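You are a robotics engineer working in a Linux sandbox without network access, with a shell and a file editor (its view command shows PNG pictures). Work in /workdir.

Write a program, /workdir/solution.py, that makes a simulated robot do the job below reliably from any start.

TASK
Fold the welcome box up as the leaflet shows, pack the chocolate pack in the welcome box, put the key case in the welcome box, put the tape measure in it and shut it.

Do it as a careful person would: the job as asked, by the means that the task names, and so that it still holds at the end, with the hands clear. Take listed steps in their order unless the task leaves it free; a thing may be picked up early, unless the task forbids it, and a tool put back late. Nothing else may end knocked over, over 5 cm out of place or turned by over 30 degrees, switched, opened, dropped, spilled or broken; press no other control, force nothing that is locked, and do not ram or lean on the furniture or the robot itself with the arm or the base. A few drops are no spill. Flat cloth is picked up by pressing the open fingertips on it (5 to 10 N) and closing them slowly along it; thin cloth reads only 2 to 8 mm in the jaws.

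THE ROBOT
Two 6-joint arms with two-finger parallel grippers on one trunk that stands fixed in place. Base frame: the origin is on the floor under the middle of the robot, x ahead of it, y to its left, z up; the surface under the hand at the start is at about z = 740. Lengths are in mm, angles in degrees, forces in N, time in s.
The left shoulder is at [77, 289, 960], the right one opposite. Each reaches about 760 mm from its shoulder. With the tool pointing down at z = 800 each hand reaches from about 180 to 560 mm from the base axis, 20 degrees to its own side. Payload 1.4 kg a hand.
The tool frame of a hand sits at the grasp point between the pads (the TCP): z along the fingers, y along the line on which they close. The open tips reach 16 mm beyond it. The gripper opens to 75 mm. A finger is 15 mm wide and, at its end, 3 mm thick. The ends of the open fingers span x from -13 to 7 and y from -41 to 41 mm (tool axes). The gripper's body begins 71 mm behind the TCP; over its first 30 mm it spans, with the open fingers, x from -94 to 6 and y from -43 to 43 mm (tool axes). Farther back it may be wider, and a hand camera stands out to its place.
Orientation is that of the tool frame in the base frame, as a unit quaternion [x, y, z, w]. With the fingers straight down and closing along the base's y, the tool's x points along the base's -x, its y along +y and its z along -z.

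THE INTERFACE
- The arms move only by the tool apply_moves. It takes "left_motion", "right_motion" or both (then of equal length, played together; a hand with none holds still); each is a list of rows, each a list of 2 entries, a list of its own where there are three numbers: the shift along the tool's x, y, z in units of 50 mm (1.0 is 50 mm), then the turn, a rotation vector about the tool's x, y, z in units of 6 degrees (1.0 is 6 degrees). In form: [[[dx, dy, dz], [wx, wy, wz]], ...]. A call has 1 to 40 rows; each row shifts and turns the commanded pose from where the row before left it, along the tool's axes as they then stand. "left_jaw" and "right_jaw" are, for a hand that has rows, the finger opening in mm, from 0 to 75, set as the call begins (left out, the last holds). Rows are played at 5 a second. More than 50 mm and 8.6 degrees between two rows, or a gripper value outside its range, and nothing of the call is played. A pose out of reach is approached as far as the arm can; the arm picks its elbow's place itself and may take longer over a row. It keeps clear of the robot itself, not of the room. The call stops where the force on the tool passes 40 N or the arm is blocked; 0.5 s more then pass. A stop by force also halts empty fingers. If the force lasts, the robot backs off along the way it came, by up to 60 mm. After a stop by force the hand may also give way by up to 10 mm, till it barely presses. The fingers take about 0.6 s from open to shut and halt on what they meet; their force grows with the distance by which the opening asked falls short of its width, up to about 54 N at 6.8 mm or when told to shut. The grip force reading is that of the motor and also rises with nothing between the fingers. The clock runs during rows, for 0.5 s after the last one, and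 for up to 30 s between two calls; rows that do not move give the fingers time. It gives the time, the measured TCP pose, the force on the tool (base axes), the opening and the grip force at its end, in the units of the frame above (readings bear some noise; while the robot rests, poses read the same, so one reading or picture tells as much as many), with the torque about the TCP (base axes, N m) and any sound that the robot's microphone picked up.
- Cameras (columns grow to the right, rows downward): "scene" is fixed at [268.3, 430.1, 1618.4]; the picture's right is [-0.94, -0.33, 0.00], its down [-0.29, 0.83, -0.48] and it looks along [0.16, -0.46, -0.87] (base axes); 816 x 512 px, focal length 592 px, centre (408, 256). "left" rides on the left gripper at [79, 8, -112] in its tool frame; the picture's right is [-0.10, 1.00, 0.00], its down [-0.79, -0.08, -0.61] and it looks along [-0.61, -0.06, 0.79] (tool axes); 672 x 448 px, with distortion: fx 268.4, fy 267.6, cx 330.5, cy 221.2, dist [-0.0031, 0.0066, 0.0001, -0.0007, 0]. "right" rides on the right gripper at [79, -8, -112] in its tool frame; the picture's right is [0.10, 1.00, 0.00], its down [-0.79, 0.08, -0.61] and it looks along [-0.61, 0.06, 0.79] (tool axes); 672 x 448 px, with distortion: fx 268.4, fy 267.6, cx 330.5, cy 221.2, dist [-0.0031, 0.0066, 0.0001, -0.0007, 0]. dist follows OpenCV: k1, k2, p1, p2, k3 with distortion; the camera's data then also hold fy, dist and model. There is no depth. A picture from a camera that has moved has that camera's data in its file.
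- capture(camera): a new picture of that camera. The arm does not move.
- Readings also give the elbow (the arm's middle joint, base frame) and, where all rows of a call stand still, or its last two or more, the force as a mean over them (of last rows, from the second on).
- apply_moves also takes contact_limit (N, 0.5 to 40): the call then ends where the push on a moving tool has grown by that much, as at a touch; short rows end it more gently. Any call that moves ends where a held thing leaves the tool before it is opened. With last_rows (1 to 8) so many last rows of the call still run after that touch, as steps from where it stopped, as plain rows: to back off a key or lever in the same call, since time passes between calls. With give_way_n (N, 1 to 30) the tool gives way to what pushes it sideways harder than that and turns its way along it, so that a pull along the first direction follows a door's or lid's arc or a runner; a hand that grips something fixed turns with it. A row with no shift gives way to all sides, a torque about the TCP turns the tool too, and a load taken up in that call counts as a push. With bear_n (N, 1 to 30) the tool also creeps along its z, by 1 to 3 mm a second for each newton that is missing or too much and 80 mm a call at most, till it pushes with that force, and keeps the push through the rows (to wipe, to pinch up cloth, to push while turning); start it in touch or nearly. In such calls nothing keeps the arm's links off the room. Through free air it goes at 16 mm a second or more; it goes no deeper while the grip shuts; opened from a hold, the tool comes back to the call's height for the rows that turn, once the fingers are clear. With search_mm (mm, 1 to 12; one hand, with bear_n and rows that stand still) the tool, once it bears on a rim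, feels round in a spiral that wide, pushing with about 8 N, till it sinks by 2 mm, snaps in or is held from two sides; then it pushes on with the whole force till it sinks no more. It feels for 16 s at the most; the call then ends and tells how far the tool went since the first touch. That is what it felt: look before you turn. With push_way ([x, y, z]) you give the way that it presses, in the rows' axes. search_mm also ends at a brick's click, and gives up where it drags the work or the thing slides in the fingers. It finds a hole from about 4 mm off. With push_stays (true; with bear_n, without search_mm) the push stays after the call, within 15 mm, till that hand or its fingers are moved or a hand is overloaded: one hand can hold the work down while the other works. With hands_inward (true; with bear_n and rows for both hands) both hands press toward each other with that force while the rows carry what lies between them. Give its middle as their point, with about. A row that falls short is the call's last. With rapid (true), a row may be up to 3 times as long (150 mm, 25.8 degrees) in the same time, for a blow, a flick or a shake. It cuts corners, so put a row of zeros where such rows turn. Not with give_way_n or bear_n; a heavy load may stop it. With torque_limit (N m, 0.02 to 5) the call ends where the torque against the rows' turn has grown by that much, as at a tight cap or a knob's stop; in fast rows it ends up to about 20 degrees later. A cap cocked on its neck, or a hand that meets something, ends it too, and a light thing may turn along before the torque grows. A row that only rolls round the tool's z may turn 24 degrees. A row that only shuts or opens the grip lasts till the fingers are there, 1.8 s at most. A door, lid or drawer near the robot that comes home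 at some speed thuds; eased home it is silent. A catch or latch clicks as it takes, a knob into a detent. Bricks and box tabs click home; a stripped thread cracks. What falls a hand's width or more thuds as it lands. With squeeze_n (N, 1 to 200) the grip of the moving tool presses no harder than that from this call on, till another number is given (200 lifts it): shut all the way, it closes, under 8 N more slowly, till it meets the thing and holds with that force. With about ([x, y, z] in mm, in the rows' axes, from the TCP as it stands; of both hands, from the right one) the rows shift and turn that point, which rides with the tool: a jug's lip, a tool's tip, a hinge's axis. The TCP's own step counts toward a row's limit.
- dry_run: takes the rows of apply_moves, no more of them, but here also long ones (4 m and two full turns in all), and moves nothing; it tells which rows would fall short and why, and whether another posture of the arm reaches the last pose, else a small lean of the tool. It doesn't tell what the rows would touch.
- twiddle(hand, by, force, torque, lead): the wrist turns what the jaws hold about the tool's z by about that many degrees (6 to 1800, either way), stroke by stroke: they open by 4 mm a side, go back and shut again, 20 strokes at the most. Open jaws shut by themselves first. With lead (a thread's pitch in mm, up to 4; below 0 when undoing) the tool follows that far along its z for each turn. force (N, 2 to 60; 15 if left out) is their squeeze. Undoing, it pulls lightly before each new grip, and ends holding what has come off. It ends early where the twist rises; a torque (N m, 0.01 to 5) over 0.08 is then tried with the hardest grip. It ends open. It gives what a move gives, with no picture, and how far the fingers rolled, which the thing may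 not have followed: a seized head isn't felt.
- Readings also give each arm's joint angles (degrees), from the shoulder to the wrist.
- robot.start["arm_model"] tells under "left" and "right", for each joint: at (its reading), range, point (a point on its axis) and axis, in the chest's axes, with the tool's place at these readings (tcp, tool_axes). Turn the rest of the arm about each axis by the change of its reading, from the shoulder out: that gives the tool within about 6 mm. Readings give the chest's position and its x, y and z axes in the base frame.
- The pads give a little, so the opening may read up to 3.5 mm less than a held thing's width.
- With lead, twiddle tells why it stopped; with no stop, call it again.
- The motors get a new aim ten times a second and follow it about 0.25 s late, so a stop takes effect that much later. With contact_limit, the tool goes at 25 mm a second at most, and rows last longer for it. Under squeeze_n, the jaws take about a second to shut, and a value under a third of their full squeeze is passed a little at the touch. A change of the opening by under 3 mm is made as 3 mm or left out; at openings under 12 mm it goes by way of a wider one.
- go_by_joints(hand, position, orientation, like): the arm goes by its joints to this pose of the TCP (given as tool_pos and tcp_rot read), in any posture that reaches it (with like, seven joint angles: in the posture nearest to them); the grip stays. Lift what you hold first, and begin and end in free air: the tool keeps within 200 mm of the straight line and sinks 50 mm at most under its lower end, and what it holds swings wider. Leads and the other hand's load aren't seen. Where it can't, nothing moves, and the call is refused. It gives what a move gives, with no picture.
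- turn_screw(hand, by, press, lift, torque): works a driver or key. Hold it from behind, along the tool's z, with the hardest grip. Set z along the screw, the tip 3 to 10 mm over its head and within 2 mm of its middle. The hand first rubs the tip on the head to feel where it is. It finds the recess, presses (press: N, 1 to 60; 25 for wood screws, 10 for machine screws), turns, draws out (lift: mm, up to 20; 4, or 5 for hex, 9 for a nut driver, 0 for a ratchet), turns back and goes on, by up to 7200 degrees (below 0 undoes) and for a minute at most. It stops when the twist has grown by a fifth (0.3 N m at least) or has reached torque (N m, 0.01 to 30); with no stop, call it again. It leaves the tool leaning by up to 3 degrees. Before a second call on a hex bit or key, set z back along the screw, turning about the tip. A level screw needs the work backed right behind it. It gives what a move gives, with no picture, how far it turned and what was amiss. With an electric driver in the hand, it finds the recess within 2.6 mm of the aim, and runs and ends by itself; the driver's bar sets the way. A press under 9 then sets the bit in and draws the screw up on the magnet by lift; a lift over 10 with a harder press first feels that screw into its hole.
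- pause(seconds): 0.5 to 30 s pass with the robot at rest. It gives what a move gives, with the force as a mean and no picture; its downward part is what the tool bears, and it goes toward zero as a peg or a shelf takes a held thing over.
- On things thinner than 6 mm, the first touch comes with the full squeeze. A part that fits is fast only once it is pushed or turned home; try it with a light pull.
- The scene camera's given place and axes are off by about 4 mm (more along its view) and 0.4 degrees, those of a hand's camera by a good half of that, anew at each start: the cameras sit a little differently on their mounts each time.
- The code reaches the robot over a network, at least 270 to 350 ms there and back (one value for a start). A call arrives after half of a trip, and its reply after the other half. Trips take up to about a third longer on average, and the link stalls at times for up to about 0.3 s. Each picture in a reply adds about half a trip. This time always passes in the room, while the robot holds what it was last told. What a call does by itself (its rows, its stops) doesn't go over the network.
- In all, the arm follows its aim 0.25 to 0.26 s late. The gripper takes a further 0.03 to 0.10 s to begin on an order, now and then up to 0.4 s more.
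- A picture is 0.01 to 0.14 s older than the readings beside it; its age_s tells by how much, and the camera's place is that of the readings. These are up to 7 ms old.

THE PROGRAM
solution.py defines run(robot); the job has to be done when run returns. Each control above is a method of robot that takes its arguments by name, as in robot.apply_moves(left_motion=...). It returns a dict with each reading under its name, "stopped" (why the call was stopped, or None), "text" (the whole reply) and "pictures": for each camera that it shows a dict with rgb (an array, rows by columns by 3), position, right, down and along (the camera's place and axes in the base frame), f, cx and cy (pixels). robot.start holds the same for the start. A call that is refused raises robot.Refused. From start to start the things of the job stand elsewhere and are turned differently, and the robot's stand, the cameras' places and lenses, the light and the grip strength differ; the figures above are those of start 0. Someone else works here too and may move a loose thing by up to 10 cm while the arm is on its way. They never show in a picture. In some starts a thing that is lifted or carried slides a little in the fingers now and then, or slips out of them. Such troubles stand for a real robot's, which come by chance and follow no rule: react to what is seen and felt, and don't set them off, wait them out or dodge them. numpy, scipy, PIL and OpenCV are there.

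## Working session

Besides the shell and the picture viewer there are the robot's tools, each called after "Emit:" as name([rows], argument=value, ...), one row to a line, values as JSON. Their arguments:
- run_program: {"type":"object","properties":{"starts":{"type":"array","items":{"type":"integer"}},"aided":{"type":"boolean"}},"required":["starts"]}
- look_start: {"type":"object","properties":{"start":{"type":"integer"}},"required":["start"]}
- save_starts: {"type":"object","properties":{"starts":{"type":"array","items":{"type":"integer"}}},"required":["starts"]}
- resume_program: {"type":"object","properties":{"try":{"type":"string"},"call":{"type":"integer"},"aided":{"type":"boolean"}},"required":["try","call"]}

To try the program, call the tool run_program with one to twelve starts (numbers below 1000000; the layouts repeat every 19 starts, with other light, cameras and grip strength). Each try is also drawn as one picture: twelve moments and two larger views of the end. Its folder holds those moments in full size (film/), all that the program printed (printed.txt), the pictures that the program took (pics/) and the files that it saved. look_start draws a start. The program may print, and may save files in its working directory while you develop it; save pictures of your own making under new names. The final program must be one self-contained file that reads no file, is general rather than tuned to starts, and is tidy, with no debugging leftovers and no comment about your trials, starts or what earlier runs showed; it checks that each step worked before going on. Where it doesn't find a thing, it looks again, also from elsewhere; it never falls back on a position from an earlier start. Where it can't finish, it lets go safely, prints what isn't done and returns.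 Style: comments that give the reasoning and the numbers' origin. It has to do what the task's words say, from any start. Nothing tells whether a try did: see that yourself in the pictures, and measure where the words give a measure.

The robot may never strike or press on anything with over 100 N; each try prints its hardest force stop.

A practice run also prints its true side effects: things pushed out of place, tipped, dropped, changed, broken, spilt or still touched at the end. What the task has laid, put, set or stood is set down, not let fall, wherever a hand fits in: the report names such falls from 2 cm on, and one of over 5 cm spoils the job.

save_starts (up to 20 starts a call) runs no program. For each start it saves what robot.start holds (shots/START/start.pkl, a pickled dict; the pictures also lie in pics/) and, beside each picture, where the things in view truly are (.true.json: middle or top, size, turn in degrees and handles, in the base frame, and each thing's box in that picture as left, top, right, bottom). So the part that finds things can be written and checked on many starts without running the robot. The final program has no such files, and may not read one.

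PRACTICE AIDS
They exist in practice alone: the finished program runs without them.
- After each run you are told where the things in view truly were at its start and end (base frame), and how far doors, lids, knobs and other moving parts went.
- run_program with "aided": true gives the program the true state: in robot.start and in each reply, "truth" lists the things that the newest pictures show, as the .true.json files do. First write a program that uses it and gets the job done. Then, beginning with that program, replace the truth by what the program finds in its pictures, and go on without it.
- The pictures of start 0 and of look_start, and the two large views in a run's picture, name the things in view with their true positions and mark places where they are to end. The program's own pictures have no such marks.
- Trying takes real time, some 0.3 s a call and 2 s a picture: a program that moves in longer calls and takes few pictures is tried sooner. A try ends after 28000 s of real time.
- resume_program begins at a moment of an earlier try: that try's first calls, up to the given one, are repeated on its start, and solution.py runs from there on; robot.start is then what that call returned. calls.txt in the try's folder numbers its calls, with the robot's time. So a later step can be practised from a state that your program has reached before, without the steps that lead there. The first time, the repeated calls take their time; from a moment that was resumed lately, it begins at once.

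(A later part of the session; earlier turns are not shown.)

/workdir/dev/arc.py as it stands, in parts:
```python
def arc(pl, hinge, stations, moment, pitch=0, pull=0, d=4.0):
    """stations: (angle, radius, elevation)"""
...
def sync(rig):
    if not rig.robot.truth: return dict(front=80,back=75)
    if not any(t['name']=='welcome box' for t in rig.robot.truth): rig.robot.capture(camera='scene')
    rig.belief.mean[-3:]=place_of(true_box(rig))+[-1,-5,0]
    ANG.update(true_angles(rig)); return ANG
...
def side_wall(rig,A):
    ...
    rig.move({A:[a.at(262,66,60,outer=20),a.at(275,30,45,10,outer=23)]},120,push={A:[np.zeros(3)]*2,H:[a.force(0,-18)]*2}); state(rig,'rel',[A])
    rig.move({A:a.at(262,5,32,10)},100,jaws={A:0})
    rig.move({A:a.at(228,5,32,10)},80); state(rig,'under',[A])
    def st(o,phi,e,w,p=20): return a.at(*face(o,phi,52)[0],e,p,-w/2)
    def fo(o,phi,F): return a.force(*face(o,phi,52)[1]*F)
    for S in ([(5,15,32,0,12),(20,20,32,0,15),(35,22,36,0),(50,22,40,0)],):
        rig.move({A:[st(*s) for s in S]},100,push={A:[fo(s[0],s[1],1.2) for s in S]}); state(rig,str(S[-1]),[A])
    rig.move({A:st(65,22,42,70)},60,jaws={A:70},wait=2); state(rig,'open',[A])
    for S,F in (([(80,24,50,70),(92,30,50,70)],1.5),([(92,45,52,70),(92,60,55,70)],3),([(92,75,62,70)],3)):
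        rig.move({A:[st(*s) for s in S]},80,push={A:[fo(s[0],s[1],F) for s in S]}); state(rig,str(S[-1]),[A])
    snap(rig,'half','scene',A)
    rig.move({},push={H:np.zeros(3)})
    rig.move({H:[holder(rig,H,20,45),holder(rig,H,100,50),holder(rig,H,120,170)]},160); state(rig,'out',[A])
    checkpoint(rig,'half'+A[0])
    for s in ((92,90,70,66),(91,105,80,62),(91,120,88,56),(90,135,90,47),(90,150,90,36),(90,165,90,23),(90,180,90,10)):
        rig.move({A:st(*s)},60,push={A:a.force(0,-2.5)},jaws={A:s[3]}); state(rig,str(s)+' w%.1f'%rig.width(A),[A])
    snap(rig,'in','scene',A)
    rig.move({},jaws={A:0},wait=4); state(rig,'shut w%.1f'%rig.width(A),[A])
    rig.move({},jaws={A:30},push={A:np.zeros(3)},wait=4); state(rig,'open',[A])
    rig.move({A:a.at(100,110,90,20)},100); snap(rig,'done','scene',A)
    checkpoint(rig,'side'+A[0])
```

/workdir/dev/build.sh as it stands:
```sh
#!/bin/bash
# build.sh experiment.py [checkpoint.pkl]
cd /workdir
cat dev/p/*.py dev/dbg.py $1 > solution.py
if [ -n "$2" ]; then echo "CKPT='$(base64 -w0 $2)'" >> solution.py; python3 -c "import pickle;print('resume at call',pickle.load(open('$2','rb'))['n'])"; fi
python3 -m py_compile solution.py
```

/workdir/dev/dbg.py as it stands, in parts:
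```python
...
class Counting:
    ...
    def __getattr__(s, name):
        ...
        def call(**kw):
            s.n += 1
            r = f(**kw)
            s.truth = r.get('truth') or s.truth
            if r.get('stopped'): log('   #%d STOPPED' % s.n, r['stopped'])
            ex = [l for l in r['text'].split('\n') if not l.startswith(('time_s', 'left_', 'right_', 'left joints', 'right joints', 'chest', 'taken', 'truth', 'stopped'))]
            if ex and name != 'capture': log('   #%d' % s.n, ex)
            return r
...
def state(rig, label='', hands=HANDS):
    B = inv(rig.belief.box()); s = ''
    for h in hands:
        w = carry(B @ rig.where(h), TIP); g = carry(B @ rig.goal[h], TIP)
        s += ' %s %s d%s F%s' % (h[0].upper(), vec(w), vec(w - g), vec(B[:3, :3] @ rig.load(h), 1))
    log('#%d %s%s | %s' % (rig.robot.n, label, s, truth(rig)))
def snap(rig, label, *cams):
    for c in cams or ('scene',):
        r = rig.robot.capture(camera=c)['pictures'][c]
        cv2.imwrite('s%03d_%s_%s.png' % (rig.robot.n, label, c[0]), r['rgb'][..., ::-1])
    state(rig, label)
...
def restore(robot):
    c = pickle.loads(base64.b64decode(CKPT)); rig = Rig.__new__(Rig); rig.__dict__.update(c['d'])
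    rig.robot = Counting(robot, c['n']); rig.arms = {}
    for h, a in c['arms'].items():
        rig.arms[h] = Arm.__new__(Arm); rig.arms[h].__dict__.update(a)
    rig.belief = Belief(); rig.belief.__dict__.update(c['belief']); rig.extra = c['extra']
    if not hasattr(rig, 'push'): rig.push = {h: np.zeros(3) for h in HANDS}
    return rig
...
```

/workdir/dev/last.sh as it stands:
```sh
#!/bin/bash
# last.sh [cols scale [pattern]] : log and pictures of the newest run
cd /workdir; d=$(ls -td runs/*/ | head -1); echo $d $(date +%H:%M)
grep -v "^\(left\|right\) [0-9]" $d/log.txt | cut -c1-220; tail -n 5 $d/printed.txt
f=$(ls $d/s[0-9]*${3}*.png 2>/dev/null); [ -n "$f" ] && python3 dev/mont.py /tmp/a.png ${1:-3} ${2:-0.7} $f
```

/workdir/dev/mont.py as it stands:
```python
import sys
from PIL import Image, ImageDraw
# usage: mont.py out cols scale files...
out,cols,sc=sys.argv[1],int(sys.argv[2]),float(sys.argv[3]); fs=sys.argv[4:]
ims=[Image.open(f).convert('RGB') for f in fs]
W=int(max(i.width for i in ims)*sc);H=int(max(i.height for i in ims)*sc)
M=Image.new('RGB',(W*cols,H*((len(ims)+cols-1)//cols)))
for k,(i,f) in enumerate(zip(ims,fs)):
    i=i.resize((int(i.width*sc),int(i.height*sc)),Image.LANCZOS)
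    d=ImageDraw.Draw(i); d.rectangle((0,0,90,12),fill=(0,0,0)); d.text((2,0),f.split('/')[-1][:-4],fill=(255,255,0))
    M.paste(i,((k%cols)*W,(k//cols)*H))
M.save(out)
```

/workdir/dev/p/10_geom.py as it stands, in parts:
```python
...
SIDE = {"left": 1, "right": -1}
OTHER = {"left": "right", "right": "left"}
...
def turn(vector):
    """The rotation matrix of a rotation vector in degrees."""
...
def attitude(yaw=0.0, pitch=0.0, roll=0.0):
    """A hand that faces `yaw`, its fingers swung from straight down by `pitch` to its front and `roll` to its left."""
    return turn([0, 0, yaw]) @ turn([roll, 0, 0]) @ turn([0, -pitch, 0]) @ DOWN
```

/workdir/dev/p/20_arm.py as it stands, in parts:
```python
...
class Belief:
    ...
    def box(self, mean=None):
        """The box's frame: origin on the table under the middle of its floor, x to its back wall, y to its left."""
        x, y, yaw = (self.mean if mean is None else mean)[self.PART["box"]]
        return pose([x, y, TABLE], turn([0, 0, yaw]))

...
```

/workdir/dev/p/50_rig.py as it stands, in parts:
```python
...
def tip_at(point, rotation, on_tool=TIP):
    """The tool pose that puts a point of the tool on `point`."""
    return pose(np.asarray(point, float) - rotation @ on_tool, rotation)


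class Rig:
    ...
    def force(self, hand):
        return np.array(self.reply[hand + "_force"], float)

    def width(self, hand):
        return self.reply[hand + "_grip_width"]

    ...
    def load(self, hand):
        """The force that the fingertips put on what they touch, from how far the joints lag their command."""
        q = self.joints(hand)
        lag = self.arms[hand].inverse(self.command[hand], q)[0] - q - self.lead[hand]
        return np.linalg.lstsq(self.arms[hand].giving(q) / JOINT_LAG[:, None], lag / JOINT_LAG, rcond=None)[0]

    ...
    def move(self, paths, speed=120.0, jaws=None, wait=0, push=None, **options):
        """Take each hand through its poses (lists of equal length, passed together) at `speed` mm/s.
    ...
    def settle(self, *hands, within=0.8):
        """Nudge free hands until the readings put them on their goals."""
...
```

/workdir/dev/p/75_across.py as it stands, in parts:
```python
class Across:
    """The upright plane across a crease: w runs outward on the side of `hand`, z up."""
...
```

```bash
cd /workdir; python3 -c "
import json,glob
f=sorted(glob.glob('shots/2/pics/*scene.true.json'))[0]
for t in json.load(open(f)) if isinstance(json.load(open(f)),list) else json.load(open(f))['things']: print(json.dumps(t)[:420])
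"
```

```text
{"name": "welcome box", "centre": [370.0, 42.0, 741.0], "size": [206.0, 118.0, 3.0], "yaw": -98.0, "tilt": 0, "foot_top_z": [740.0, 743.0], "box": [342, 251, 418, 323]}
{"name": "chocolate pack", "centre": [313.0, -299.0, 748.0], "size": [110.0, 50.0, 16.0], "yaw": 97.0, "tilt": 0, "foot_top_z": [740.0, 756.0], "box": [376, 384, 435, 450]}
{"name": "welcome box inside", "top": [373.0, 42.0, 743.0], "size": [162.0, 91.0], "yaw": -98.0}
{"name": "key case", "centre": [379.0, 376.0, 748.0], "size": [95.0, 48.0, 16.0], "yaw": -167.0, "tilt": 0, "foot_top_z": [740.0, 756.0]}
{"name": "tape measure", "centre": [575.0, 325.0, 748.0], "size": [52.0, 52.0, 16.0], "yaw": -155.0, "tilt": 0, "foot_top_z": [740.0, 756.0], "box": [416, 187, 442, 204]}
{"name": "welcome box left wall top", "centre": [394.0, 216.0, 741.0], "moves": "turns", "axis": [0.99, -0.14, 0.0], "pivot": [393.0, 213.0, 741.0], "now": 0.0, "shut_open": [90.0, 0.0], "box": [340, 232, 392, 238]}
{"name": "welcome box left inner wall", "centre": [399.0, 253.0, 741.0], "handles": [[403.0, 279.0, 741.0]], "moves": "turns", "axis": [0.99, -0.14, 0.0], "pivot": [394.0, 220.0, 741.0], "now": 0.0, "shut_open": [90.0, 0.0], "box": [340, 215, 392, 237]}
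{"name": "welcome box left outer wall", "centre": [389.0, 179.0, 741.0], "moves": "turns", "axis": [0.99, -0.14, 0.0], "pivot": [384.0, 144.0, 741.0], "now": -0.0, "shut_open": [90.0, 0.0], "box": [338, 233, 399, 257]}
{"name": "welcome box left front ear", "centre": [296.0, 180.0, 741.0], "handles": [[302.0, 200.0, 741.0]], "moves": "turns", "axis": [0.99, -0.14, 0.0], "pivot": [290.0, 154.0, 741.0], "now": -0.0, "shut_open": [90.0, 0.0], "box": [309, 244, 341, 261]}
{"name": "welcome box left back ear", "centre": [478.0, 155.0, 741.0], "handles": [[477.0, 176.0, 741.0]], "moves": "turns", "axis": [0.99, -0.14, 0.0], "pivot": [477.0, 128.0, 741.0], "now": 0.0, "shut_open": [90.0, 0.0], "box": [397, 235, 431, 252]}
{"name": "welcome box right front ear", "centre": [261.0, -70.0, 741.0], "handles": [[262.0, -91.0, 741.0]], "moves": "turns", "axis": [-0.99, 0.14, 0.0], "pivot": [262.0, -44.0, 741.0], "now": -0.0, "shut_open": [90.0, 0.0], "box": [317, 321, 355, 345]}
{"name": "welcome box right outer wall", "centre": [350.0, -95.0, 741.0], "moves": "turns", "axis": [-0.99, 0.14, 0.0], "pivot": [355.0, -60.0, 741.0], "now": -0.0, "shut_open": [90.0, 0.0], "box": [353, 314, 426, 349]}
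{"name": "welcome box right wall top", "centre": [345.0, -132.0, 741.0], "moves": "turns", "axis": [-0.99, 0.14, 0.0], "pivot": [346.0, -128.0, 741.0], "now": 0.0, "shut_open": [90.0, 0.0], "box": [360, 340, 424, 350]}
{"name": "welcome box right inner wall", "centre": [340.0, -169.0, 741.0], "handles": [[337.0, -195.0, 741.0]], "moves": "turns", "axis": [-0.99, 0.14, 0.0], "pivot": [345.0, -135.0, 741.0], "now": 0.0, "shut_open": [90.0, 0.0], "box": [361, 342, 430, 378]}
{"name": "welcome box front wall", "centre": [277.0, 55.0, 741.0], "moves": "turns", "axis": [0.14, 0.99, 0.0], "pivot": [311.0, 50.0, 741.0], "now": 0.0, "shut_open": [90.0, 0.0], "box": [309, 258, 354, 326]}
{"name": "welcome box left lid wing", "centre": [570.0, 133.0, 741.0], "handles": [[585.0, 158.0, 741.0]], "moves": "turns", "axis": [0.99, -0.14, 0.0], "pivot": [564.0, 108.0, 741.0], "now": 0.0, "shut_open": [90.0, 0.0], "box": [433, 231, 483, 251]}
```

```bash
cd /workdir; cut -c1-200 runs/032_start2/log.txt | sed 's/ box.*//' | head -32; echo; cut -c1-200 runs/029_start2/log.txt | tail -14
```

```text
#126 a L (-1,232,101) d(-1,2,1) F(0.1,-1.2,-1.4) | F=79 B=71 tuck=-1 Lfe=-7 Lbe=-5
#127 b R (2,-26,10) d(-3,-1,-2) F(-0.7,-0.8,1.1) | F=79 B=71 Lfe=-7 Rfe=-7 Rbe=-5
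#129 hold R (-3,-28,-0) d(-8,-3,-3) F(0.6,-0.0,-18.3) | F=79 B=71 Lfe=-7 Rfe=-7 Rbe=-5
#131 back 30 L (47,133,23) d(-4,-2,0) F(-1.6,-0.5,0.2) | F=79 B=75 Lfe=-7 Lbe=38 Rfe=-7 Rbe=-5
#132 back 90 L (26,102,31) d(-3,-3,0) F(0.1,-0.9,0.1) | F=79 B=75 Lfe=-7 Lbe=91 Rfe=-7 Rbe=-5
#133 back 130 L (33,82,22) d(0,3,-2) F(1.5,-2.6,-0.8) | F=79 B=70 Lfe=-7 Lbe=122 Rfe=-7 Rbe=-5
#134 back 160 L (49,70,19) d(3,4,-1) F(2.3,-2.6,-2.1) | F=79 B=64 Lfe=-6 Lbe=158 Rfe=-7 Rbe=-5
#135 rel L (10,139,36) d(-1,-1,-2) F(-0.5,0.7,0.4) | F=79 B=64 Lfe=-5 Lbe=82 Rfe=-7 Rbe=-5
#137 front 30 L (-42,137,22) d(6,1,0) F(1.0,-2.0,-0.9) | F=81 B=64 Lfe=37 Lbe=82 Rfe=-7 Rbe=-5
#138 front 90 L (-25,104,26) d(1,-1,0) F(0.1,-2.1,-0.5) | F=80 B=64 Lfe=82 Lbe=82 Rfe=-7 Rbe=-5
#139 front 130 L (-36,82,16) d(-6,2,-4) F(-1.4,-2.2,-0.9) | F=75 B=64 Lfe=130 Lbe=82 Rfe=-7 Rbe=-5
#140 front 160 L (-50,67,15) d(-6,1,-2) F(-1.6,-0.8,-0.8) | F=72 B=64 Lfe=171 Lbe=83 Rfe=-7 Rbe=-5
#141 rel L (-5,141,30) d(0,1,0) F(0.1,-1.1,-1.0) | F=72 B=64 Lfe=89 Lbe=82 Rfe=-7 Rbe=-5
#142 off R (2,-29,4) d(-3,-4,1) F(1.3,1.3,-2.8) | F=72 B=64 Lfe=89 Lbe=82 Rfe=-7 Rbe=-5
#143 out R (3,-150,119) d(-2,0,-1) F(0.2,-0.0,-0.3) | Lfe=89 Lbe=82 Rfe=-7 Rbe=-5
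#144 a R (-1,-229,99) d(-1,1,-1) F(-0.1,-0.4,0.6) | Lfe=89 Lbe=82 Rfe=-7 Rbe=-5
#145 b L (4,27,12) d(-1,2,0) F(-0.1,-0.0,-0.2) | F=72 B=64 Lfe=89 Lbe=82 Rfe=-7
#147 hold L (0,29,2) d(-5,4,-1) F(0.3,-0.1,-18.7) | F=72 B=64 Lfe=88 Lbe=82 Rfe=-7
#149 back 30 R (51,-133,22) d(-3,2,-2) F(-1.3,0.5,0.4) | F=72 B=72 Lfe=88 Lbe=82 Rfe=-7 Rbe=33
#150 back 90 R (30,-104,32) d(-3,1,-2) F(0.4,1.8,-0.2) | F=72 B=72 Lfe=88 Lbe=82 Rfe=-7 Rbe=88
#151 back 130 R (34,-82,22) d(-2,-2,-5) F(0.8,1.6,-0.4) | F=72 B=70 Lfe=88 Lbe=82 Rfe=-7 Rbe=121
#152 back 160 R (48,-71,15) d(-1,-5,-6) F(2.5,2.6,-1.5) | F=72 B=65 Lfe=88 Lbe=82 Rfe=-7 Rbe=155
#153 rel R (12,-140,41) d(-3,-1,-2) F(0.2,0.7,-0.3) | F=72 B=65 Lfe=88 Lbe=82 Rfe=-7 Rbe=80
#155 front 30 R (-45,-136,22) d(5,0,-1) F(1.0,0.8,0.4) | F=78 B=65 Lfe=88 Lbe=82 Rfe=37 Rbe=80
#156 front 90 R (-28,-104,29) d(0,1,-1) F(0.3,1.4,0.2) | F=77 B=65 Lfe=88 Lbe=82 Rfe=82 Rbe=80
#157 front 130 R (-38,-82,19) d(-6,-2,-5) F(-1.0,2.0,-0.5) | F=73 B=65 Lfe=88 Lbe=82 Rfe=131 Rbe=80
#158 front 160 R (-52,-67,16) d(-5,-1,-3) F(-1.6,0.9,-1.0) | F=69 B=65 Lfe=88 Lbe=82 Rfe=172 Rbe=80
#159 rel R (-9,-139,36) d(0,0,-0) F(0.6,-0.2,0.4) | F=69 B=65 Lfe=88 Lbe=82 Rfe=89 Rbe=80
#160 off L (5,28,4) d(0,3,1) F(0.3,-0.8,-1.8) | F=69 B=65 Lfe=88 Lbe=82 Rfe=89 Rbe=80
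#161 out L (6,151,118) d(1,1,-2) F(-0.4,-0.0,0.8) | Lfe=88 Lbe=82 Rfe=89 Rbe=80
#162 done L (2,149,118) d(1,1,-2) F(-0.4,-0.0,0.8) R (-39,-224,130) d(-2,-1,0) F(0.1,0.2,-0.3) | Lfe=88 Lbe=82 Rfe=89 Rbe=80
== checkpoint ears call 162 t 301.0

#87 t30 L (-115,30,29) d(-6,0,-12) F(10.8,-0.4,1.7) R (21,26,-2) d(-1,-4,-3) F(-4.5,0.0,-19.5) | F=19 B=72 Lbe=-5 Rbe=-5 box 405,66,741 y-86 t0
#89 rel L (-142,31,11) d(-2,1,7) F(2.5,1.2,-2.7) R (25,25,-4) d(3,-5,-5) F(0.5,-0.2,-20.5) | F=3 B=72 Lbe=-5 Rbe=-5 box 405,66,741 y-86 t0
== checkpoint flift call 89 t 165.7
#91 under L (-126,32,1) d(-11,2,-2) F(6.0,0.1,-2.8) R (26,25,-4) d(4,-5,-5) F(0.5,-0.3,-20.3) | F=7 B=72 Lbe=-5 Rbe=-5 box 405,65,741 y-86 t0
#92 t40 L (-110,32,39) d(-6,2,4) F(6.7,0.3,0.7) R (23,26,-3) d(1,-4,-4) F(-0.8,0.1,-19.9) | F=40 B=72 Lbe=-5 Rbe=-5 box 405,65,741 y-86 t0
#93 t75 L (-78,31,56) d(-1,1,2) F(5.2,-0.4,-0.2) R (23,26,-2) d(1,-4,-3) F(-1.6,0.2,-20.2) | F=76 B=72 Lbe=-5 Rbe=-5 box 405,65,741 y-86 t0
#94 t100 L (-52,31,57) d(2,1,1) F(3.9,-0.2,-1.0) R (23,26,-2) d(1,-4,-3) F(-1.7,0.2,-20.2) | F=102 B=72 Lbe=-5 Rbe=-5 box 405,65,741 y-86 t0
#95 t125 L (-31,31,48) d(0,1,-1) F(3.6,-0.5,-2.7) R (23,26,-2) d(1,-4,-3) F(-1.2,-0.0,-20.2) | F=125 B=72 Lbe=-5 Rbe=-5 box 405,65,741 y-86 t0
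#96 t140 L (-23,31,40) d(-3,1,1) F(4.3,0.1,-4.2) R (23,26,-2) d(1,-4,-3) F(-1.0,0.1,-20.5) | F=136 B=72 Lfe=-2 Lbe=-5 Rfe=-2 Rbe=-5 box 405,65,741 y-86 t0
#97 t150 L (-20,31,38) d(-6,1,5) F(6.1,0.3,-7.5) R (24,25,-3) d(2,-5,-4) F(-0.6,0.1,-20.2) | F=140 B=72 Lfe=-9 Lbe=-5 Rfe=-9 Rbe=-5 box 405,65,741 y-86 t0
#98 t160 L (-18,31,34) d(-9,1,10) F(7.4,0.4,-10.9) R (25,25,-3) d(3,-5,-4) F(-0.3,-0.2,-20.4) | F=144 B=72 Lfe=-18 Lbe=-5 Rfe=-18 Rbe=-5 box 405,65,741 y-86 t0
#100 x L (-18,31,34) d(-9,1,10) F(7.4,0.4,-10.9) R (25,25,-3) d(3,-5,-4) F(-0.3,-0.2,-20.4) | F=144 B=72 Lfe=-20 Lbe=-5 Rfe=-20 Rbe=-5 box 405,65,741 y-86 t0
#102 done L (-82,31,52) d(0,1,1) F(0.1,0.3,0.0) R (25,26,-3) d(3,-4,-4) F(0.2,-0.0,-20.9) | F=81 B=72 Lfe=-7 Lbe=-5 Rfe=-7 Rbe=-5 box 405,65,741 y-86 t0
== checkpoint f call 102 t 184.9
```

```bash
cd /workdir; cat > /tmp/e.py <<'E'
def run(robot):
    rig=restore(robot); sync(rig); H='left'
    def at(z,v=102): return rig.belief.box()@tip_at([0,v,z],turn([0,-6,0])@attitude(-90,8))
    rig.move({H:[at(120),at(80)]},120,jaws={H:72}); rig.settle(H); state(rig,'above',[H])
    rig.move({H:at(68)},30); state(rig,'touch',[H])
    rig.move({},push={H:[0,0,-10]}); state(rig,'press',[H])
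    for w,z in ((60,66),(48,62),(36,58)):
        rig.move({H:at(z)},30,jaws={H:w},wait=2); state(rig,'w%d %.1f'%(w,rig.width(H)),[H])
    snap(rig,'p','scene',H)
    rig.move({},push={H:[0,0,0]}); rig.move({H:at(100)},60); snap(rig,'rel','scene')
E
cat dev/arc.py /tmp/e.py > dev/e16.py; dev/build.sh dev/e16.py runs/032_start2/ck_ears.pkl; python3 dev/dry.py
```

```text
resume at call 162
dry ok; tight joints: {}
```

Emit:
resume_program(try="032_start2", call=162, aided=true)

```text
start 2: the program ran to its end; ended at 319 s after 14 calls; force stops 0; side effects: none; picture: runs/034_start2/film.png
truly, at the start (base frame, mm): welcome box middle [370.0, 42.0, 741.0], turned -98.0 degrees; chocolate pack middle [313.0, -299.0, 748.0], turned 97.0 degrees; welcome box inside top [373.0, 42.0, 743.0], turned -98.0 degrees; key case middle [379.0, 376.0, 748.0], turned -167.0 degrees; tape measure middle [575.0, 325.0, 748.0], turned -155.0 degrees; welcome box left wall top middle [394.0, 216.0, 741.0], turned to 0.0 degrees (shut 90.0, open 0.0); welcome box left inner wall middle [399.0, 253.0, 741.0], turned to 0.0 degrees (shut 90.0, open 0.0); welcome box left outer wall middle [389.0, 179.0, 741.0], turned to -0.0 degrees (shut 90.0, open 0.0); welcome box left front ear middle [296.0, 180.0, 741.0], turned to -0.0 degrees (shut 90.0, open 0.0); welcome box left back ear middle [478.0, 155.0, 741.0], turned to 0.0 degrees (shut 90.0, open 0.0); welcome box right front ear middle [261.0, -70.0, 741.0], turned to -0.0 degrees (shut 90.0, open 0.0); welcome box right outer wall middle [350.0, -95.0, 741.0], turned to -0.0 degrees (shut 90.0, open 0.0); welcome box right wall top middle [345.0, -132.0, 741.0], turned to 0.0 degrees (shut 90.0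, open 0.0); welcome box right inner wall middle [340.0, -169.0, 741.0], turned to 0.0 degrees (shut 90.0, open 0.0); welcome box front wall middle [277.0, 55.0, 741.0], turned to 0.0 degrees (shut 90.0, open 0.0); welcome box left lid wing middle [570.0, 133.0, 741.0], turned to 0.0 degrees (shut 90.0, open 0.0)
truly, at the end (base frame, mm): welcome box middle [399.0, 5.0, 741.0], turned -88.0 degrees; chocolate pack middle [313.0, -299.0, 748.0], turned 97.0 degrees; welcome box inside top [403.0, 5.0, 743.0], turned -88.0 degrees; key case middle [379.0, 376.0, 748.0], turned -167.0 degrees; welcome box left lid wing middle [481.0, 126.0, 865.0], turned to 0.4 degrees (shut 90.0, open 0.0); welcome box left back ear middle [437.0, 117.0, 779.0], turned to 67.0 degrees (shut 90.0, open 0.0); welcome box left front ear middle [357.0, 104.0, 778.0], turned to 86.8 degrees (shut 90.0, open 0.0); welcome box left outer wall middle [393.0, 143.0, 742.0], turned to 0.2 degrees (shut 90.0, open 0.0); welcome box lid middle [486.0, 8.0, 865.0], turned to -1.1 degrees (shut 90.0, open 0.0); welcome box left wall top middle [392.0, 180.0, 742.0], turned to 0.1 degrees (shut 90.0, open 0.0); welcome box back wall middle [465.0, 7.0, 775.0], turned to 77.5 degrees (shut 90.0, open 0.0); welcome box right inner wall middle [408.0, -208.0, 742.0], turned to -0.0 degrees (shut 90.0, open 0.0); welcome box front wall middle [335.0, 2.0, 775.0], turned to 81.5 degrees (shut 90.0, open 0.0); welcome box left inner wall middle [390.0, 218.0, 742.0], turned to -0.0 degrees (shut 90.0, open 0.0); welcome box right wall top middle [406.0, -171.0, 742.0], turned to 0.0 degrees (shut 90.0, open 0.0); welcome box right front ear middle [365.0, -97.0, 778.0], turned to 88.9 degrees (shut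 90.0, open 0.0)
truly, parts that move: welcome box left wall top turns from 90 (shut) to 0 (open) degrees: 0 at the start, 0 to 0.1 on the way, 0.1 at the end; welcome box left inner wall turns from 90 (shut) to 0 (open) degrees: 0 at the start, 0 to 0 on the way, -0 at the end; welcome box left outer wall turns from 90 (shut) to 0 (open) degrees: -0 at the start, -0 to 0.2 on the way, 0.2 at the end; welcome box left front ear turns from 90 (shut) to 0 (open) degrees: -0 at the start, -0 to 91 on the way, 86.8 at the end; welcome box left back ear turns from 90 (shut) to 0 (open) degrees: 0 at the start, 0 to 81.5 on the way, 67 at the end; welcome box right front ear turns from 90 (shut) to 0 (open) degrees: -0 at the start, -0 to 88.9 on the way, 88.9 at the end; welcome box right outer wall turns from 90 (shut) to 0 (open) degrees: -0 at the start, -0 to -0 on the way, 0 at the end; welcome box right wall top turns from 90 (shut) to 0 (open) degrees: 0 at the start, 0 to 0 on the way, 0 at the end
```

```bash
cd /workdir; dev/last.sh 2 0.7 _p_
```

```text
runs/034_start2/ 21:48
#166 above L (0,101,81) d(0,-1,1) F(0.2,0.3,-1.3) | F=69 B=65 Lfe=88 Lbe=82 box 403,4,741 y0 t0
#167 touch L (3,100,73) d(3,-2,5) F(-0.0,0.4,-2.4) | F=73 B=65 Lfe=91 Lbe=82 box 403,4,741 y0 t0
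#168 press L (8,101,65) d(8,-1,-3) F(-1.9,0.3,-8.1) | F=87 B=65 Lfe=89 Lbe=80 box 399,5,741 y2 t0
#169 w60 59.9 L (4,105,65) d(4,3,-1) F(-1.0,-0.2,-9.7) | F=82 B=74 Lfe=88 Lbe=73 box 399,5,741 y2 t0
#170 w48 47.6 L (0,107,62) d(0,5,0) F(-0.4,-0.4,-11.0) | F=82 B=84 Lfe=87 Lbe=67 box 399,5,741 y2 t0
#171 w36 35.3 L (-2,109,60) d(-2,7,2) F(0.0,-0.6,-12.1) | F=82 B=90 lid=-6 Lfe=87 Lbe=65 box 399,5,742 y2 t0
#173 p L (-2,109,60) d(-2,7,2) F(0.0,-0.6,-12.1) R (-39,-223,130) d(-2,-1,0) F(0.2,0.1,-0.0) | F=82 B=90 lid=-6 Lfe=87 Lbe=65 box 399,5,742 y2 t0
#176 rel L (2,105,102) d(2,3,2) F(-0.4,-0.4,-0.8) R (-39,-223,130) d(-2,-1,0) F(0.2,0.1,-0.0) | F=82 B=78 lid=-1 Lfe=87 Lbe=67 box 399,5,741 y2 t0
```

```bash
cd /workdir; cat > /tmp/e.py <<'E'
def run(robot):
    rig=restore(robot); sync(rig); H='left'
    def at(z,v=102): return rig.belief.box()@tip_at([0,v,z],turn([0,-6,0])@attitude(-90,8))
    rig.move({H:[at(120),at(80)]},120,jaws={H:72}); rig.settle(H)
    rig.move({H:at(68)},30)
    rig.move({},push={H:[0,0,-10]})
    for w,z in ((60,66),(48,62),(36,58)):
        rig.move({H:at(z)},30,jaws={H:w},wait=2)
    rig.move({},push={H:[0,0,0]}); rig.move({H:at(110)},60); state(rig,'rel'); sync(rig)
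    side_wall(rig,'right')
E
sed -i 's/(80,24,50,70),(92,30,50,70)/(80,24,50,70),(88,30,50,70)/; s/(92,45,52,70),(92,60,55,70)/(87,45,52,70),(86,60,55,70)/; s/(92,75,62,70)/(86,75,62,70)/; s/((92,90,70,66),(91,105,80,62),(91,120,88,56),/((87,90,70,66),(88,105,80,62),(89,120,88,56),/' dev/arc.py
cat dev/arc.py /tmp/e.py > dev/e16.py; dev/build.sh dev/e16.py runs/032_start2/ck_ears.pkl; python3 dev/dry.py
```

```text
resume at call 162
dry ok; tight joints: {}
```

Emit:
resume_program(try="032_start2", call=162, aided=true)

```text
start 2: the program ran to its end; ended at 370 s after 47 calls; force stops 1, the hardest at 40 N; side effects: welcome box right side is still touched; welcome box right inner is still touched; welcome box front is still touched; picture: runs/035_start2/film.png
truly, at the start (base frame, mm): welcome box middle [370.0, 42.0, 741.0], turned -98.0 degrees; chocolate pack middle [313.0, -299.0, 748.0], turned 97.0 degrees; welcome box inside top [373.0, 42.0, 743.0], turned -98.0 degrees; key case middle [379.0, 376.0, 748.0], turned -167.0 degrees; tape measure middle [575.0, 325.0, 748.0], turned -155.0 degrees; welcome box left wall top middle [394.0, 216.0, 741.0], turned to 0.0 degrees (shut 90.0, open 0.0); welcome box left inner wall middle [399.0, 253.0, 741.0], turned to 0.0 degrees (shut 90.0, open 0.0); welcome box left outer wall middle [389.0, 179.0, 741.0], turned to -0.0 degrees (shut 90.0, open 0.0); welcome box left front ear middle [296.0, 180.0, 741.0], turned to -0.0 degrees (shut 90.0, open 0.0); welcome box left back ear middle [478.0, 155.0, 741.0], turned to 0.0 degrees (shut 90.0, open 0.0); welcome box right front ear middle [261.0, -70.0, 741.0], turned to -0.0 degrees (shut 90.0, open 0.0); welcome box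 right outer wall middle [350.0, -95.0, 741.0], turned to -0.0 degrees (shut 90.0, open 0.0); welcome box right wall top middle [345.0, -132.0, 741.0], turned to 0.0 degrees (shut 90.0, open 0.0); welcome box right inner wall middle [340.0, -169.0, 741.0], turned to 0.0 degrees (shut 90.0, open 0.0); welcome box front wall middle [277.0, 55.0, 741.0], turned to 0.0 degrees (shut 90.0, open 0.0); welcome box left lid wing middle [570.0, 133.0, 741.0], turned to 0.0 degrees (shut 90.0, open 0.0)
truly, at the end (base frame, mm): welcome box middle [372.0, -10.0, 808.0], turned -86.0 degrees; chocolate pack middle [313.0, -299.0, 748.0], turned 97.0 degrees; key case middle [379.0, 376.0, 748.0], turned -167.0 degrees; tape measure middle [575.0, 325.0, 748.0], turned -155.0 degrees; welcome box right outer wall middle [401.0, -107.0, 851.0], turned to 89.2 degrees (shut 90.0, open 0.0); welcome box right front ear middle [372.0, -101.0, 876.0], turned to 89.4 degrees (shut 90.0, open 0.0); welcome box right wall top middle [423.0, -99.0, 879.0], turned to 47.2 degrees (shut 90.0, open 0.0); welcome box right back ear middle [433.0, -104.0, 828.0], turned to 89.4 degrees (shut 90.0, open 0.0); welcome box left front ear middle [357.0, 97.0, 845.0], turned to 87.0 degrees (shut 90.0, open 0.0); welcome box left wall top middle [361.0, 163.0, 782.0], turned to 0.6 degrees (shut 90.0, open 0.0); welcome box left inner wall middle [360.0, 200.0, 778.0], turned to 0.4 degrees (shut 90.0, open 0.0); welcome box left outer wall middle [363.0, 126.0, 787.0], turned to 2.0 degrees (shut 90.0, open 0.0); welcome box front wall middle [342.0, -2.0, 874.0], turned to 79.6 degrees (shut 90.0, open 0.0); welcome box left back ear middle [420.0, 104.0, 793.0], turned to 64.3 degrees (shut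 90.0, open 0.0); welcome box back wall middle [445.0, -7.0, 794.0], turned to 79.6 degrees (shut 90.0, open 0.0); welcome box right lid wing middle [522.0, -109.0, 872.0], turned to 0.4 degrees (shut 90.0, open 0.0)
truly, parts that move: welcome box left wall top turns from 90 (shut) to 0 (open) degrees: 0 at the start, 0 to 0.6 on the way, 0.6 at the end; welcome box left inner wall turns from 90 (shut) to 0 (open) degrees: 0 at the start, 0 to 0.4 on the way, 0.4 at the end; welcome box left outer wall turns from 90 (shut) to 0 (open) degrees: -0 at the start, -0 to 2 on the way, 2 at the end; welcome box left front ear turns from 90 (shut) to 0 (open) degrees: -0 at the start, -0 to 94.4 on the way, 87 at the end; welcome box left back ear turns from 90 (shut) to 0 (open) degrees: 0 at the start, 0 to 81.5 on the way, 64.3 at the end; welcome box right front ear turns from 90 (shut) to 0 (open) degrees: -0 at the start, -0 to 91.9 on the way, 89.4 at the end; welcome box right outer wall turns from 90 (shut) to 0 (open) degrees: -0 at the start, -0 to 90.6 on the way, 89.2 at the end; welcome box right wall top turns from 90 (shut) to 0 (open) degrees: 0 at the start, 0 to 63.9 on the way, 47.2 at the end
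```

```bash
cd /workdir; dev/last.sh 2 0.7 
```

```text
runs/035_start2/ 21:50
   #170 STOPPED stopped in row 3 (left hand): the force on the tool passed its limit at 40 N (the readings are from after the stop); the commanded pose is now the measured one
   #170 ['stops so far: 1, the hardest at 40 N']
   #171 ['stops so far: 1, the hardest at 40 N']
   #172 ['stops so far: 1, the hardest at 40 N']
#172 rel L (-2,102,109) d(-2,0,-1) F(0.5,-0.1,0.3) R (-39,-224,130) d(-2,-1,0) F(0.1,0.2,-0.7) | F=82 B=78 lid=-1 tuck=-2 Lfe=87 Lbe=64 box 393,5,741 y4 t0
   #173 ['stops so far: 1, the hardest at 40 N']
   #174 ['stops so far: 1, the hardest at 40 N']
   #175 ['stops so far: 1, the hardest at 40 N']
   #176 ['stops so far: 1, the hardest at 40 N']
   #177 ['stops so far: 1, the hardest at 40 N']
   #178 ['stops so far: 1, the hardest at 40 N']
   #179 ['stops so far: 1, the hardest at 40 N']
#179 hold L (-4,49,0) d(-9,4,-3) F(0.4,0.1,-18.4) R (0,-234,1) d(0,-1,-0) F(-0.1,0.2,-0.5) | F=82 B=78 Lfe=87 Lbe=64 Rfe=89 Rbe=80 box 393,5,741 y4 t0
   #180 ['stops so far: 1, the hardest at 40 N']
   #181 ['stops so far: 1, the hardest at 40 N']
#181 pre L (-3,45,2) d(-8,0,-1) F(0.9,-3.2,-19.4) R (1,-222,2) d(1,4,-0) F(0.2,6.0,1.5) | F=82 B=78 Lfe=87 Lbe=64 Rfe=89 Rbe=80 box 393,5,741 y4 t0
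   #182 ['stops so far: 1, the hardest at 40 N']
#182 t16 R (0,-213,46) d(0,6,2) F(0.5,5.7,-0.7) | F=82 B=78 Lfe=87 Lbe=64 Rfe=89 Rbe=80 Ro=3 Rt=14 Ri=14 box 393,5,741 y4 t0
   #183 ['stops so far: 1, the hardest at 40 N']
#183 t28 R (0,-192,75) d(0,16,1) F(-0.1,3.1,-1.0) | F=82 B=78 Lfe=87 Lbe=64 Rfe=89 Rbe=80 Ro=5 Rt=37 Ri=16 box 393,5,741 y4 t0
   #184 ['stops so far: 1, the hardest at 40 N']
#184 rel R (-1,-257,44) d(-1,2,-2) F(-0.5,-0.8,0.9) | F=82 B=78 lid=-1 Lfe=87 Lbe=64 Rt=12 Ri=1 box 393,5,741 y4 t0
   #185 ['stops so far: 1, the hardest at 40 N']
   #186 ['stops so far: 1, the hardest at 40 N']
#186 under R (-1,-228,4) d(-1,0,-1) F(-0.8,0.3,-0.0) | F=82 B=78 lid=-1 Lfe=87 Lbe=64 Rfe=89 Rt=13 Ri=2 box 393,5,741 y4 t0
   #187 ['stops so far: 1, the hardest at 40 N']
#187 (50, 22, 40, 0) R (0,-169,109) d(0,1,-0) F(0.4,1.4,-0.3) | F=82 B=78 Lfe=87 Lbe=64 Rfe=89 Rbe=80 Ro=42 Rt=28 Ri=9 box 393,5,741 y4 t0
   #188 ['stops so far: 1, the hardest at 40 N']
#188 open R (1,-161,98) d(1,2,1) F(0.2,1.3,-1.0) | F=82 B=78 Lfe=87 Lbe=64 Rfe=89 Rbe=80 Ro=58 Rt=27 Ri=9 box 393,5,741 y4 t0
   #189 ['stops so far: 1, the hardest at 40 N']
#189 (88, 30, 50, 70) R (-1,-107,102) d(-1,2,0) F(-0.1,1.0,-1.1) | F=82 B=76 Lfe=87 Lbe=64 Rfe=89 Rbe=88 Ro=84 Rt=27 Ri=9 box 393,5,741 y4 t0
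   #190 ['stops so far: 1, the hardest at 40 N']
#190 (86, 60, 55, 70) R (-1,-87,89) d(-1,5,1) F(0.5,0.9,-2.9) | F=82 B=76 Lfe=87 Lbe=64 Rfe=90 Rbe=93 Ro=90 Rt=37 Ri=14 box 393,5,741 y4 t0
   #191 ['stops so far: 1, the hardest at 40 N']
#191 (86, 75, 62, 70) R (-2,-82,80) d(-2,5,0) F(0.6,0.3,-3.3) | F=82 B=76 Lfe=87 Lbe=64 Rfe=90 Rbe=94 Ro=90 Rt=51 Ri=15 box 393,5,741 y4 t0
#193 half L (-3,47,2) d(-8,2,-1) F(0.7,0.1,-19.1) R (-2,-82,80) d(-2,5,0) F(0.6,0.3,-3.3) | F=82 B=76 Lfe=87 Lbe=64 Rfe=90 Rbe=94 Ro=90 Rt=51 Ri=15 box 393,5,741 y4 t0
   #194 ['stops so far: 1, the hardest at 40 N']
   #195 ['stops so far: 1, the hardest at 40 N']
#195 out R (-2,-82,80) d(-2,5,0) F(0.6,0.2,-3.2) | F=82 B=76 Lfe=87 Lbe=64 Rfe=90 Rbe=94 Ro=90 Rt=51 Ri=15 box 393,5,741 y4 t0
== checkpoint halfr call 195 t 351.2
   #196 ['stops so far: 1, the hardest at 40 N']
#196 (87, 90, 70, 66) w66.1 R (-2,-80,69) d(-2,2,-2) F(0.8,0.4,-4.5) | F=82 B=76 Lfe=87 Lbe=64 Rfe=89 Rbe=95 Ro=89 Rt=63 Ri=22 box 393,5,741 y4 t0
   #197 ['stops so far: 1, the hardest at 40 N']
#197 (88, 105, 80, 62) w62.2 R (-1,-79,60) d(-1,0,-1) F(0.9,0.8,-5.4) | F=82 B=76 Lfe=87 Lbe=64 Rfe=90 Rbe=96 Ro=89 Rt=64 Ri=38 box 393,5,741 y4 t0
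   #198 ['stops so far: 1, the hardest at 40 N']
#198 (89, 120, 88, 56) w56.0 R (-1,-80,51) d(-1,0,0) F(0.7,0.4,-3.4) | F=82 B=76 Lfe=87 Lbe=64 Rfe=92 Rbe=96 Ro=91 Rt=57 Ri=61 box 393,4,741 y4 t0
   #199 ['stops so far: 1, the hardest at 40 N']
#199 (90, 135, 90, 47) w47.3 R (0,-80,40) d(0,1,1) F(0.5,0.2,-3.1) | F=82 B=76 Lfe=87 Lbe=64 Rfe=91 Rbe=94 Ro=90 Rt=53 Ri=79 box 393,4,741 y4 t0
   #200 STOPPED stopped in row 1 (right hand): the held thing left the tool; the commanded pose is now the measured one
   #200 ['stops so far: 1, the hardest at 40 N']
#200 (90, 150, 90, 36) w36.1 R (2,-84,39) d(0,0,0) F(0.0,0.0,0.0) | F=81 B=77 Lfe=87 Lbe=64 Rfe=90 Rbe=92 Ro=90 Rt=46 Ri=97 box 393,8,742 y5 t0
   #201 ['stops so far: 1, the hardest at 40 N']
#201 (90, 165, 90, 23) w24.6 R (6,-83,37) d(6,9,15) F(2.3,0.5,-9.9) | F=81 B=77 Lfe=87 Lbe=64 Rfe=89 Rbe=89 Ro=89 Rt=44 Ri=110 box 396,15,741 y6 t0
   #202 ['stops so far: 1, the hardest at 40 N']
#202 (90, 180, 90, 10) w16.2 R (6,-87,37) d(6,11,18) F(3.4,0.5,-12.3) | F=82 B=78 Lfe=87 Lbe=64 Rfe=90 Rbe=90 Ro=90 Rt=47 Ri=118 box 396,15,742 y6 t0
#204 in L (0,172,117) d(-5,2,-3) F(0.5,-0.1,0.3) R (6,-87,37) d(6,11,18) F(3.4,0.5,-12.3) | F=82 B=78 Lfe=87 Lbe=64 Rfe=90 Rbe=90 Ro=90 Rt=49 Ri=122 box 396,15,741 y6 t0
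   #205 ['stops so far: 1, the hardest at 40 N']
#205 shut w8.1 R (7,-92,35) d(7,7,17) F(2.7,0.9,-11.5) | F=82 B=79 Lfe=87 Lbe=64 Rfe=90 Rbe=90 Ro=90 Rt=55 Ri=124 box 396,15,744 y6 t2
   #206 ['stops so far: 1, the hardest at 40 N']
#206 open R (7,-92,27) d(7,6,8) F(0.7,-0.1,-3.5) | F=82 B=80 Lfe=87 Lbe=64 Rfe=89 Rbe=89 Ro=89 Rt=47 Ri=108 box 397,4,741 y6 t0
   #207 ['stops so far: 1, the hardest at 40 N']
#209 done L (0,172,117) d(-5,2,-3) F(0.5,-0.1,0.3) R (-3,-99,109) d(-3,1,-1) F(0.7,-0.1,-0.0) | F=80 B=80 Lfe=87 Lbe=64 Lo=2 Lt=1 Rfe=89 Rbe=89 Ro=89 Rt=47 box 372,-10,808 y4 t39
== checkpoint sider call 209 t 368.3
```

```bash
cd /workdir; sed -i "s/'truth', 'stopped'))\]/'truth', 'stopped', 'stops so far'))]/" dev/dbg.py; ls runs/035_start2/s*; python3 - <<'E'
import cv2,numpy as np
a=cv2.imread('runs/035_start2/s203_in_s.png'); b=cv2.imread('runs/035_start2/s204_in_r.png')
a=cv2.resize(a[200:400,290:530],None,fx=2.24,fy=2.24,interpolation=cv2.INTER_CUBIC)
cv2.imwrite('/tmp/a.png',np.hstack([a[:448],b]))
E
```

```text
runs/035_start2/s192_half_s.png
runs/035_start2/s193_half_r.png
runs/035_start2/s203_in_s.png
runs/035_start2/s204_in_r.png
runs/035_start2/s208_done_s.png
runs/035_start2/s209_done_r.png
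runs/035_start2/solution.py
```

View /tmp/a.png

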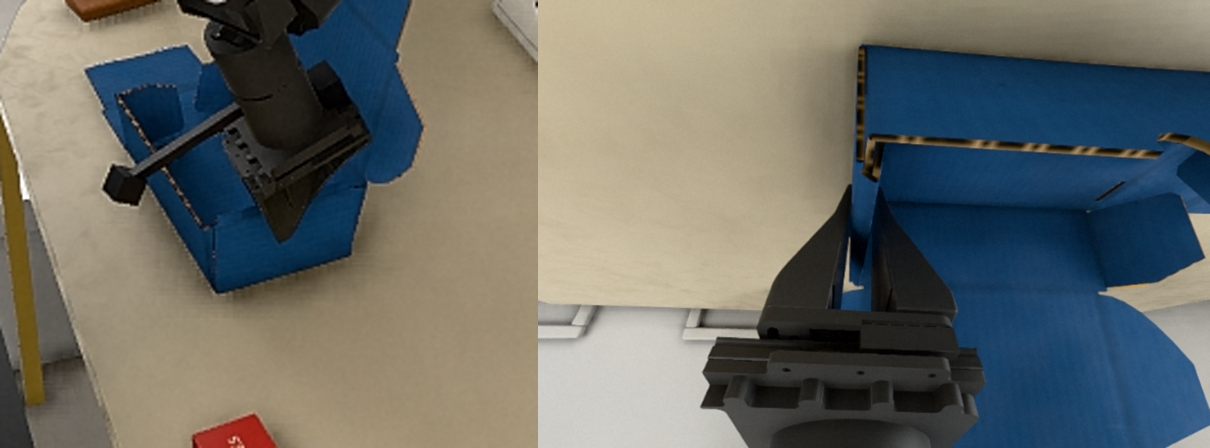

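```bash
cd /workdir; cat > /tmp/e.py <<'E'
def run(robot):
    rig=restore(robot)
    A='right' if rig.belief.mean[-1]<0 else 'left'; H=OTHER[A]
    V0=-30*SIDE[A]; N=22
    a=Across(rig,A,(1,0),V0); h=Across(rig,H,(-1,0),V0)
    rig.move({H:h.at(135,3,30)},jaws={H:0},wait=3)
    rig.move({H:h.at(115,3,30)},60)
    def go(S,M,lab):
        p,f=arc(h,59.3,S,M,0)
        rig.move({H:p},100,push={H:f,A:a.force(0,-N)+0.5*f[-1]*[-1,-1,0]}); state(rig,lab,[H])
    go([(5,56,30),(40,56,30),(75,55,32),(100,55,40)],240,'100')
    go([(100,55,40),(40,55,30)],0,'rel'); go([(40,55,30),(75,55,32),(100,55,40)],240,'100')
    rig.robot.pause(seconds=25)
    go([(100,55,40),(40,55,30)],0,'rel after pause')
    go([(40,55,30),(75,55,32),(100,55,40),(125,55,45),(140,55,45)],240,'140')
    for t,M in ((150,600),(155,900),(160,1200),(165,1400)):
        go([(t-5,55,52),(t,55,55)],M,'%d %d'%(t,M))
    rig.robot.pause(seconds=3); state(rig,'p',[H])
    go([(160,55,52),(120,55,45),(60,55,30)],0,'rel')
    go([(60,55,30),(100,55,40)],100,'again'); go([(100,55,40),(60,55,30)],0,'rel')
E
cat dev/arc.py /tmp/e.py > dev/e17.py; dev/build.sh dev/e17.py runs/029_start2/ck_flift.pkl; sed -i 's/^    start=/    def pause(s,**k): pass\n    start=/' dev/dry.py; python3 dev/dry.py 2>&1 | tail -3
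```

```text
resume at call 89
    s.truth = r.get('truth') or s.truth
              ^^^^^
AttributeError: 'NoneType' object has no attribute 'get'
```

Emit:
resume_program(try="029_start2", call=89, aided=true)

```text
start 2: the program crashed; ended at 214 s after 10 calls; force stops 0; side effects: welcome box is still touched; welcome box front is still touched; picture: runs/036_start2/film.png
truly, at the start (base frame, mm): welcome box middle [370.0, 42.0, 741.0], turned -98.0 degrees; chocolate pack middle [313.0, -299.0, 748.0], turned 97.0 degrees; welcome box inside top [373.0, 42.0, 743.0], turned -98.0 degrees; key case middle [379.0, 376.0, 748.0], turned -167.0 degrees; tape measure middle [575.0, 325.0, 748.0], turned -155.0 degrees; welcome box left wall top middle [394.0, 216.0, 741.0], turned to 0.0 degrees (shut 90.0, open 0.0); welcome box left inner wall middle [399.0, 253.0, 741.0], turned to 0.0 degrees (shut 90.0, open 0.0); welcome box left outer wall middle [389.0, 179.0, 741.0], turned to -0.0 degrees (shut 90.0, open 0.0); welcome box left front ear middle [296.0, 180.0, 741.0], turned to -0.0 degrees (shut 90.0, open 0.0); welcome box left back ear middle [478.0, 155.0, 741.0], turned to 0.0 degrees (shut 90.0, open 0.0); welcome box right front ear middle [261.0, -70.0, 741.0], turned to -0.0 degrees (shut 90.0, open 0.0); welcome box right outer wall middle [350.0, -95.0, 741.0], turned to -0.0 degrees (shut 90.0, open 0.0); welcome box right wall top middle [345.0, -132.0, 741.0], turned to 0.0 degrees (shut 90.0, open 0.0); welcome box right inner wall middle [340.0, -169.0, 741.0], turned to 0.0 degrees (shut 90.0, open 0.0); welcome box front wall middle [277.0, 55.0, 741.0], turned to 0.0 degrees (shut 90.0, open 0.0);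 welcome box left lid wing middle [570.0, 133.0, 741.0], turned to 0.0 degrees (shut 90.0, open 0.0)
truly, at the end (base frame, mm): welcome box middle [405.0, 65.0, 741.0], turned -176.0 degrees; chocolate pack middle [313.0, -299.0, 748.0], turned 97.0 degrees; welcome box inside top [405.0, 61.0, 743.0], turned -176.0 degrees; welcome box front wall middle [403.0, 96.0, 761.0], turned to 144.8 degrees (shut 90.0, open 0.0); welcome box back wall middle [410.0, -4.0, 775.0], turned to 72.2 degrees (shut 90.0, open 0.0); welcome box left front ear middle [527.0, 111.0, 769.0], turned to -22.1 degrees (shut 90.0, open 0.0); welcome box left back ear middle [536.0, 3.0, 772.0], turned to -5.2 degrees (shut 90.0, open 0.0); welcome box left outer wall middle [543.0, 75.0, 741.0], turned to -0.0 degrees (shut 90.0, open 0.0); welcome box lid middle [412.0, -32.0, 862.0], turned to -0.0 degrees (shut 90.0, open 0.0); welcome box right front ear middle [278.0, 95.0, 769.0], turned to -22.1 degrees (shut 90.0, open 0.0); welcome box right back ear middle [284.0, -14.0, 772.0], turned to -5.2 degrees (shut 90.0, open 0.0); welcome box left lid wing middle [529.0, -24.0, 862.0], turned to 0.4 degrees (shut 90.0, open 0.0); welcome box left wall top middle [581.0, 77.0, 742.0], turned to 0.1 degrees (shut 90.0, open 0.0); welcome box right outer wall middle [267.0, 56.0, 741.0], turned to -0.0 degrees (shut 90.0, open 0.0); welcome box right lid wing middle [294.0, -40.0, 862.0], turned to 0.4 degrees (shut 90.0, open 0.0); welcome box left inner wall middle [618.0, 80.0, 742.0], turned to -0.0 degrees (shut 90.0, open 0.0)
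truly, parts that move: welcome box left wall top turns from 90 (shut) to 0 (open) degrees: 0 at the start, 0 to 0.1 on the way, 0.1 at the end; welcome box left inner wall turns from 90 (shut) to 0 (open) degrees: 0 at the start, 0 to 0 on the way, -0 at the end; welcome box left outer wall turns from 90 (shut) to 0 (open) degrees: -0 at the start, -0 to -0 on the way, -0 at the end; welcome box left front ear turns from 90 (shut) to 0 (open) degrees: -0 at the start, -22.1 to 0.1 on the way, -22.1 at the end; welcome box left back ear turns from 90 (shut) to 0 (open) degrees: 0 at the start, -5.2 to 0 on the way, -5.2 at the end; welcome box right front ear turns from 90 (shut) to 0 (open) degrees: -0 at the start, -22.1 to -0 on the way, -22.1 at the end; welcome box right outer wall turns from 90 (shut) to 0 (open) degrees: -0 at the start, -0 to -0 on the way, -0 at the end; welcome box right wall top turns from 90 (shut) to 0 (open) degrees: 0 at the start, 0 to 0 on the way, 0 at the end
Traceback (most recent call last):
  File "solution.py", line 880, in run
    go([(t-5,55,52),(t,55,55)],M,'%d %d'%(t,M))
    ~~^^^^^^^^^^^^^^^^^^^^^^^^^^^^^^^^^^^^^^^^^
  File "solution.py", line 873, in go
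    rig.move({H:p},100,push={H:f,A:a.force(0,-N)+0.5*f[-1]*[-1,-1,0]}); state(rig,lab,[H])
    ~~~~~~~~^^^^^^^^^^^^^^^^^^^^^^^^^^^^^^^^^^^^^^^^^^^^^^^^^^^^^^^^^^
  File "solution.py", line 587, in move
    return self._send(rows, jaws, options)
           ~~~~~~~~~~^^^^^^^^^^^^^^^^^^^^^
  File "solution.py", line 537, in _send
    raise GiveUp("an arm fell short of its pose")
<run_path>.GiveUp: an arm fell short of its pose
```

```bash
cd /workdir; dev/last.sh 2 0.7 
```

```text
runs/036_start2/ 21:54
#92 100 L (-52,31,57) d(2,1,1) F(3.9,0.2,-0.9) | F=103 B=72 Lbe=-5 Rbe=-5 box 405,66,741 y-86 t0
#93 rel L (-105,30,33) d(-1,0,-1) F(0.4,-0.1,-0.1) | F=51 B=72 Lbe=-5 Rbe=-5 box 405,65,741 y-86 t0
#94 100 L (-51,31,58) d(3,1,2) F(3.8,-0.3,-1.6) | F=103 B=72 Lbe=-5 Rbe=-5 box 405,65,741 y-86 t0
#96 rel after pause L (-104,30,33) d(0,0,-0) F(0.1,0.2,0.0) | F=61 B=72 Lbe=-5 Rbe=-5 box 405,65,741 y-86 t0
#97 140 L (-20,30,44) d(-1,0,4) F(3.6,0.2,-4.3) | F=136 B=72 Lfe=-2 Lbe=-5 Rfe=-2 Rbe=-5 box 405,65,741 y-86 t0
#98 150 600 L (-14,30,36) d(-1,0,3) F(7.1,-0.1,-12.6) | F=144 B=72 Lfe=-20 Lbe=-5 Rfe=-20 Rbe=-5 box 405,65,741 y-86 t0
   #99 ['left hand out of reach, approached as far as the arm can: row 1 (row 1: the arm would meet the other arm; short by 9.0 mm and 1.0 degrees)']
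    return self._send(rows, jaws, options)
           ~~~~~~~~~~^^^^^^^^^^^^^^^^^^^^^
  File "solution.py", line 537, in _send
    raise GiveUp("an arm fell short of its pose")
<run_path>.GiveUp: an arm fell short of its pose
```

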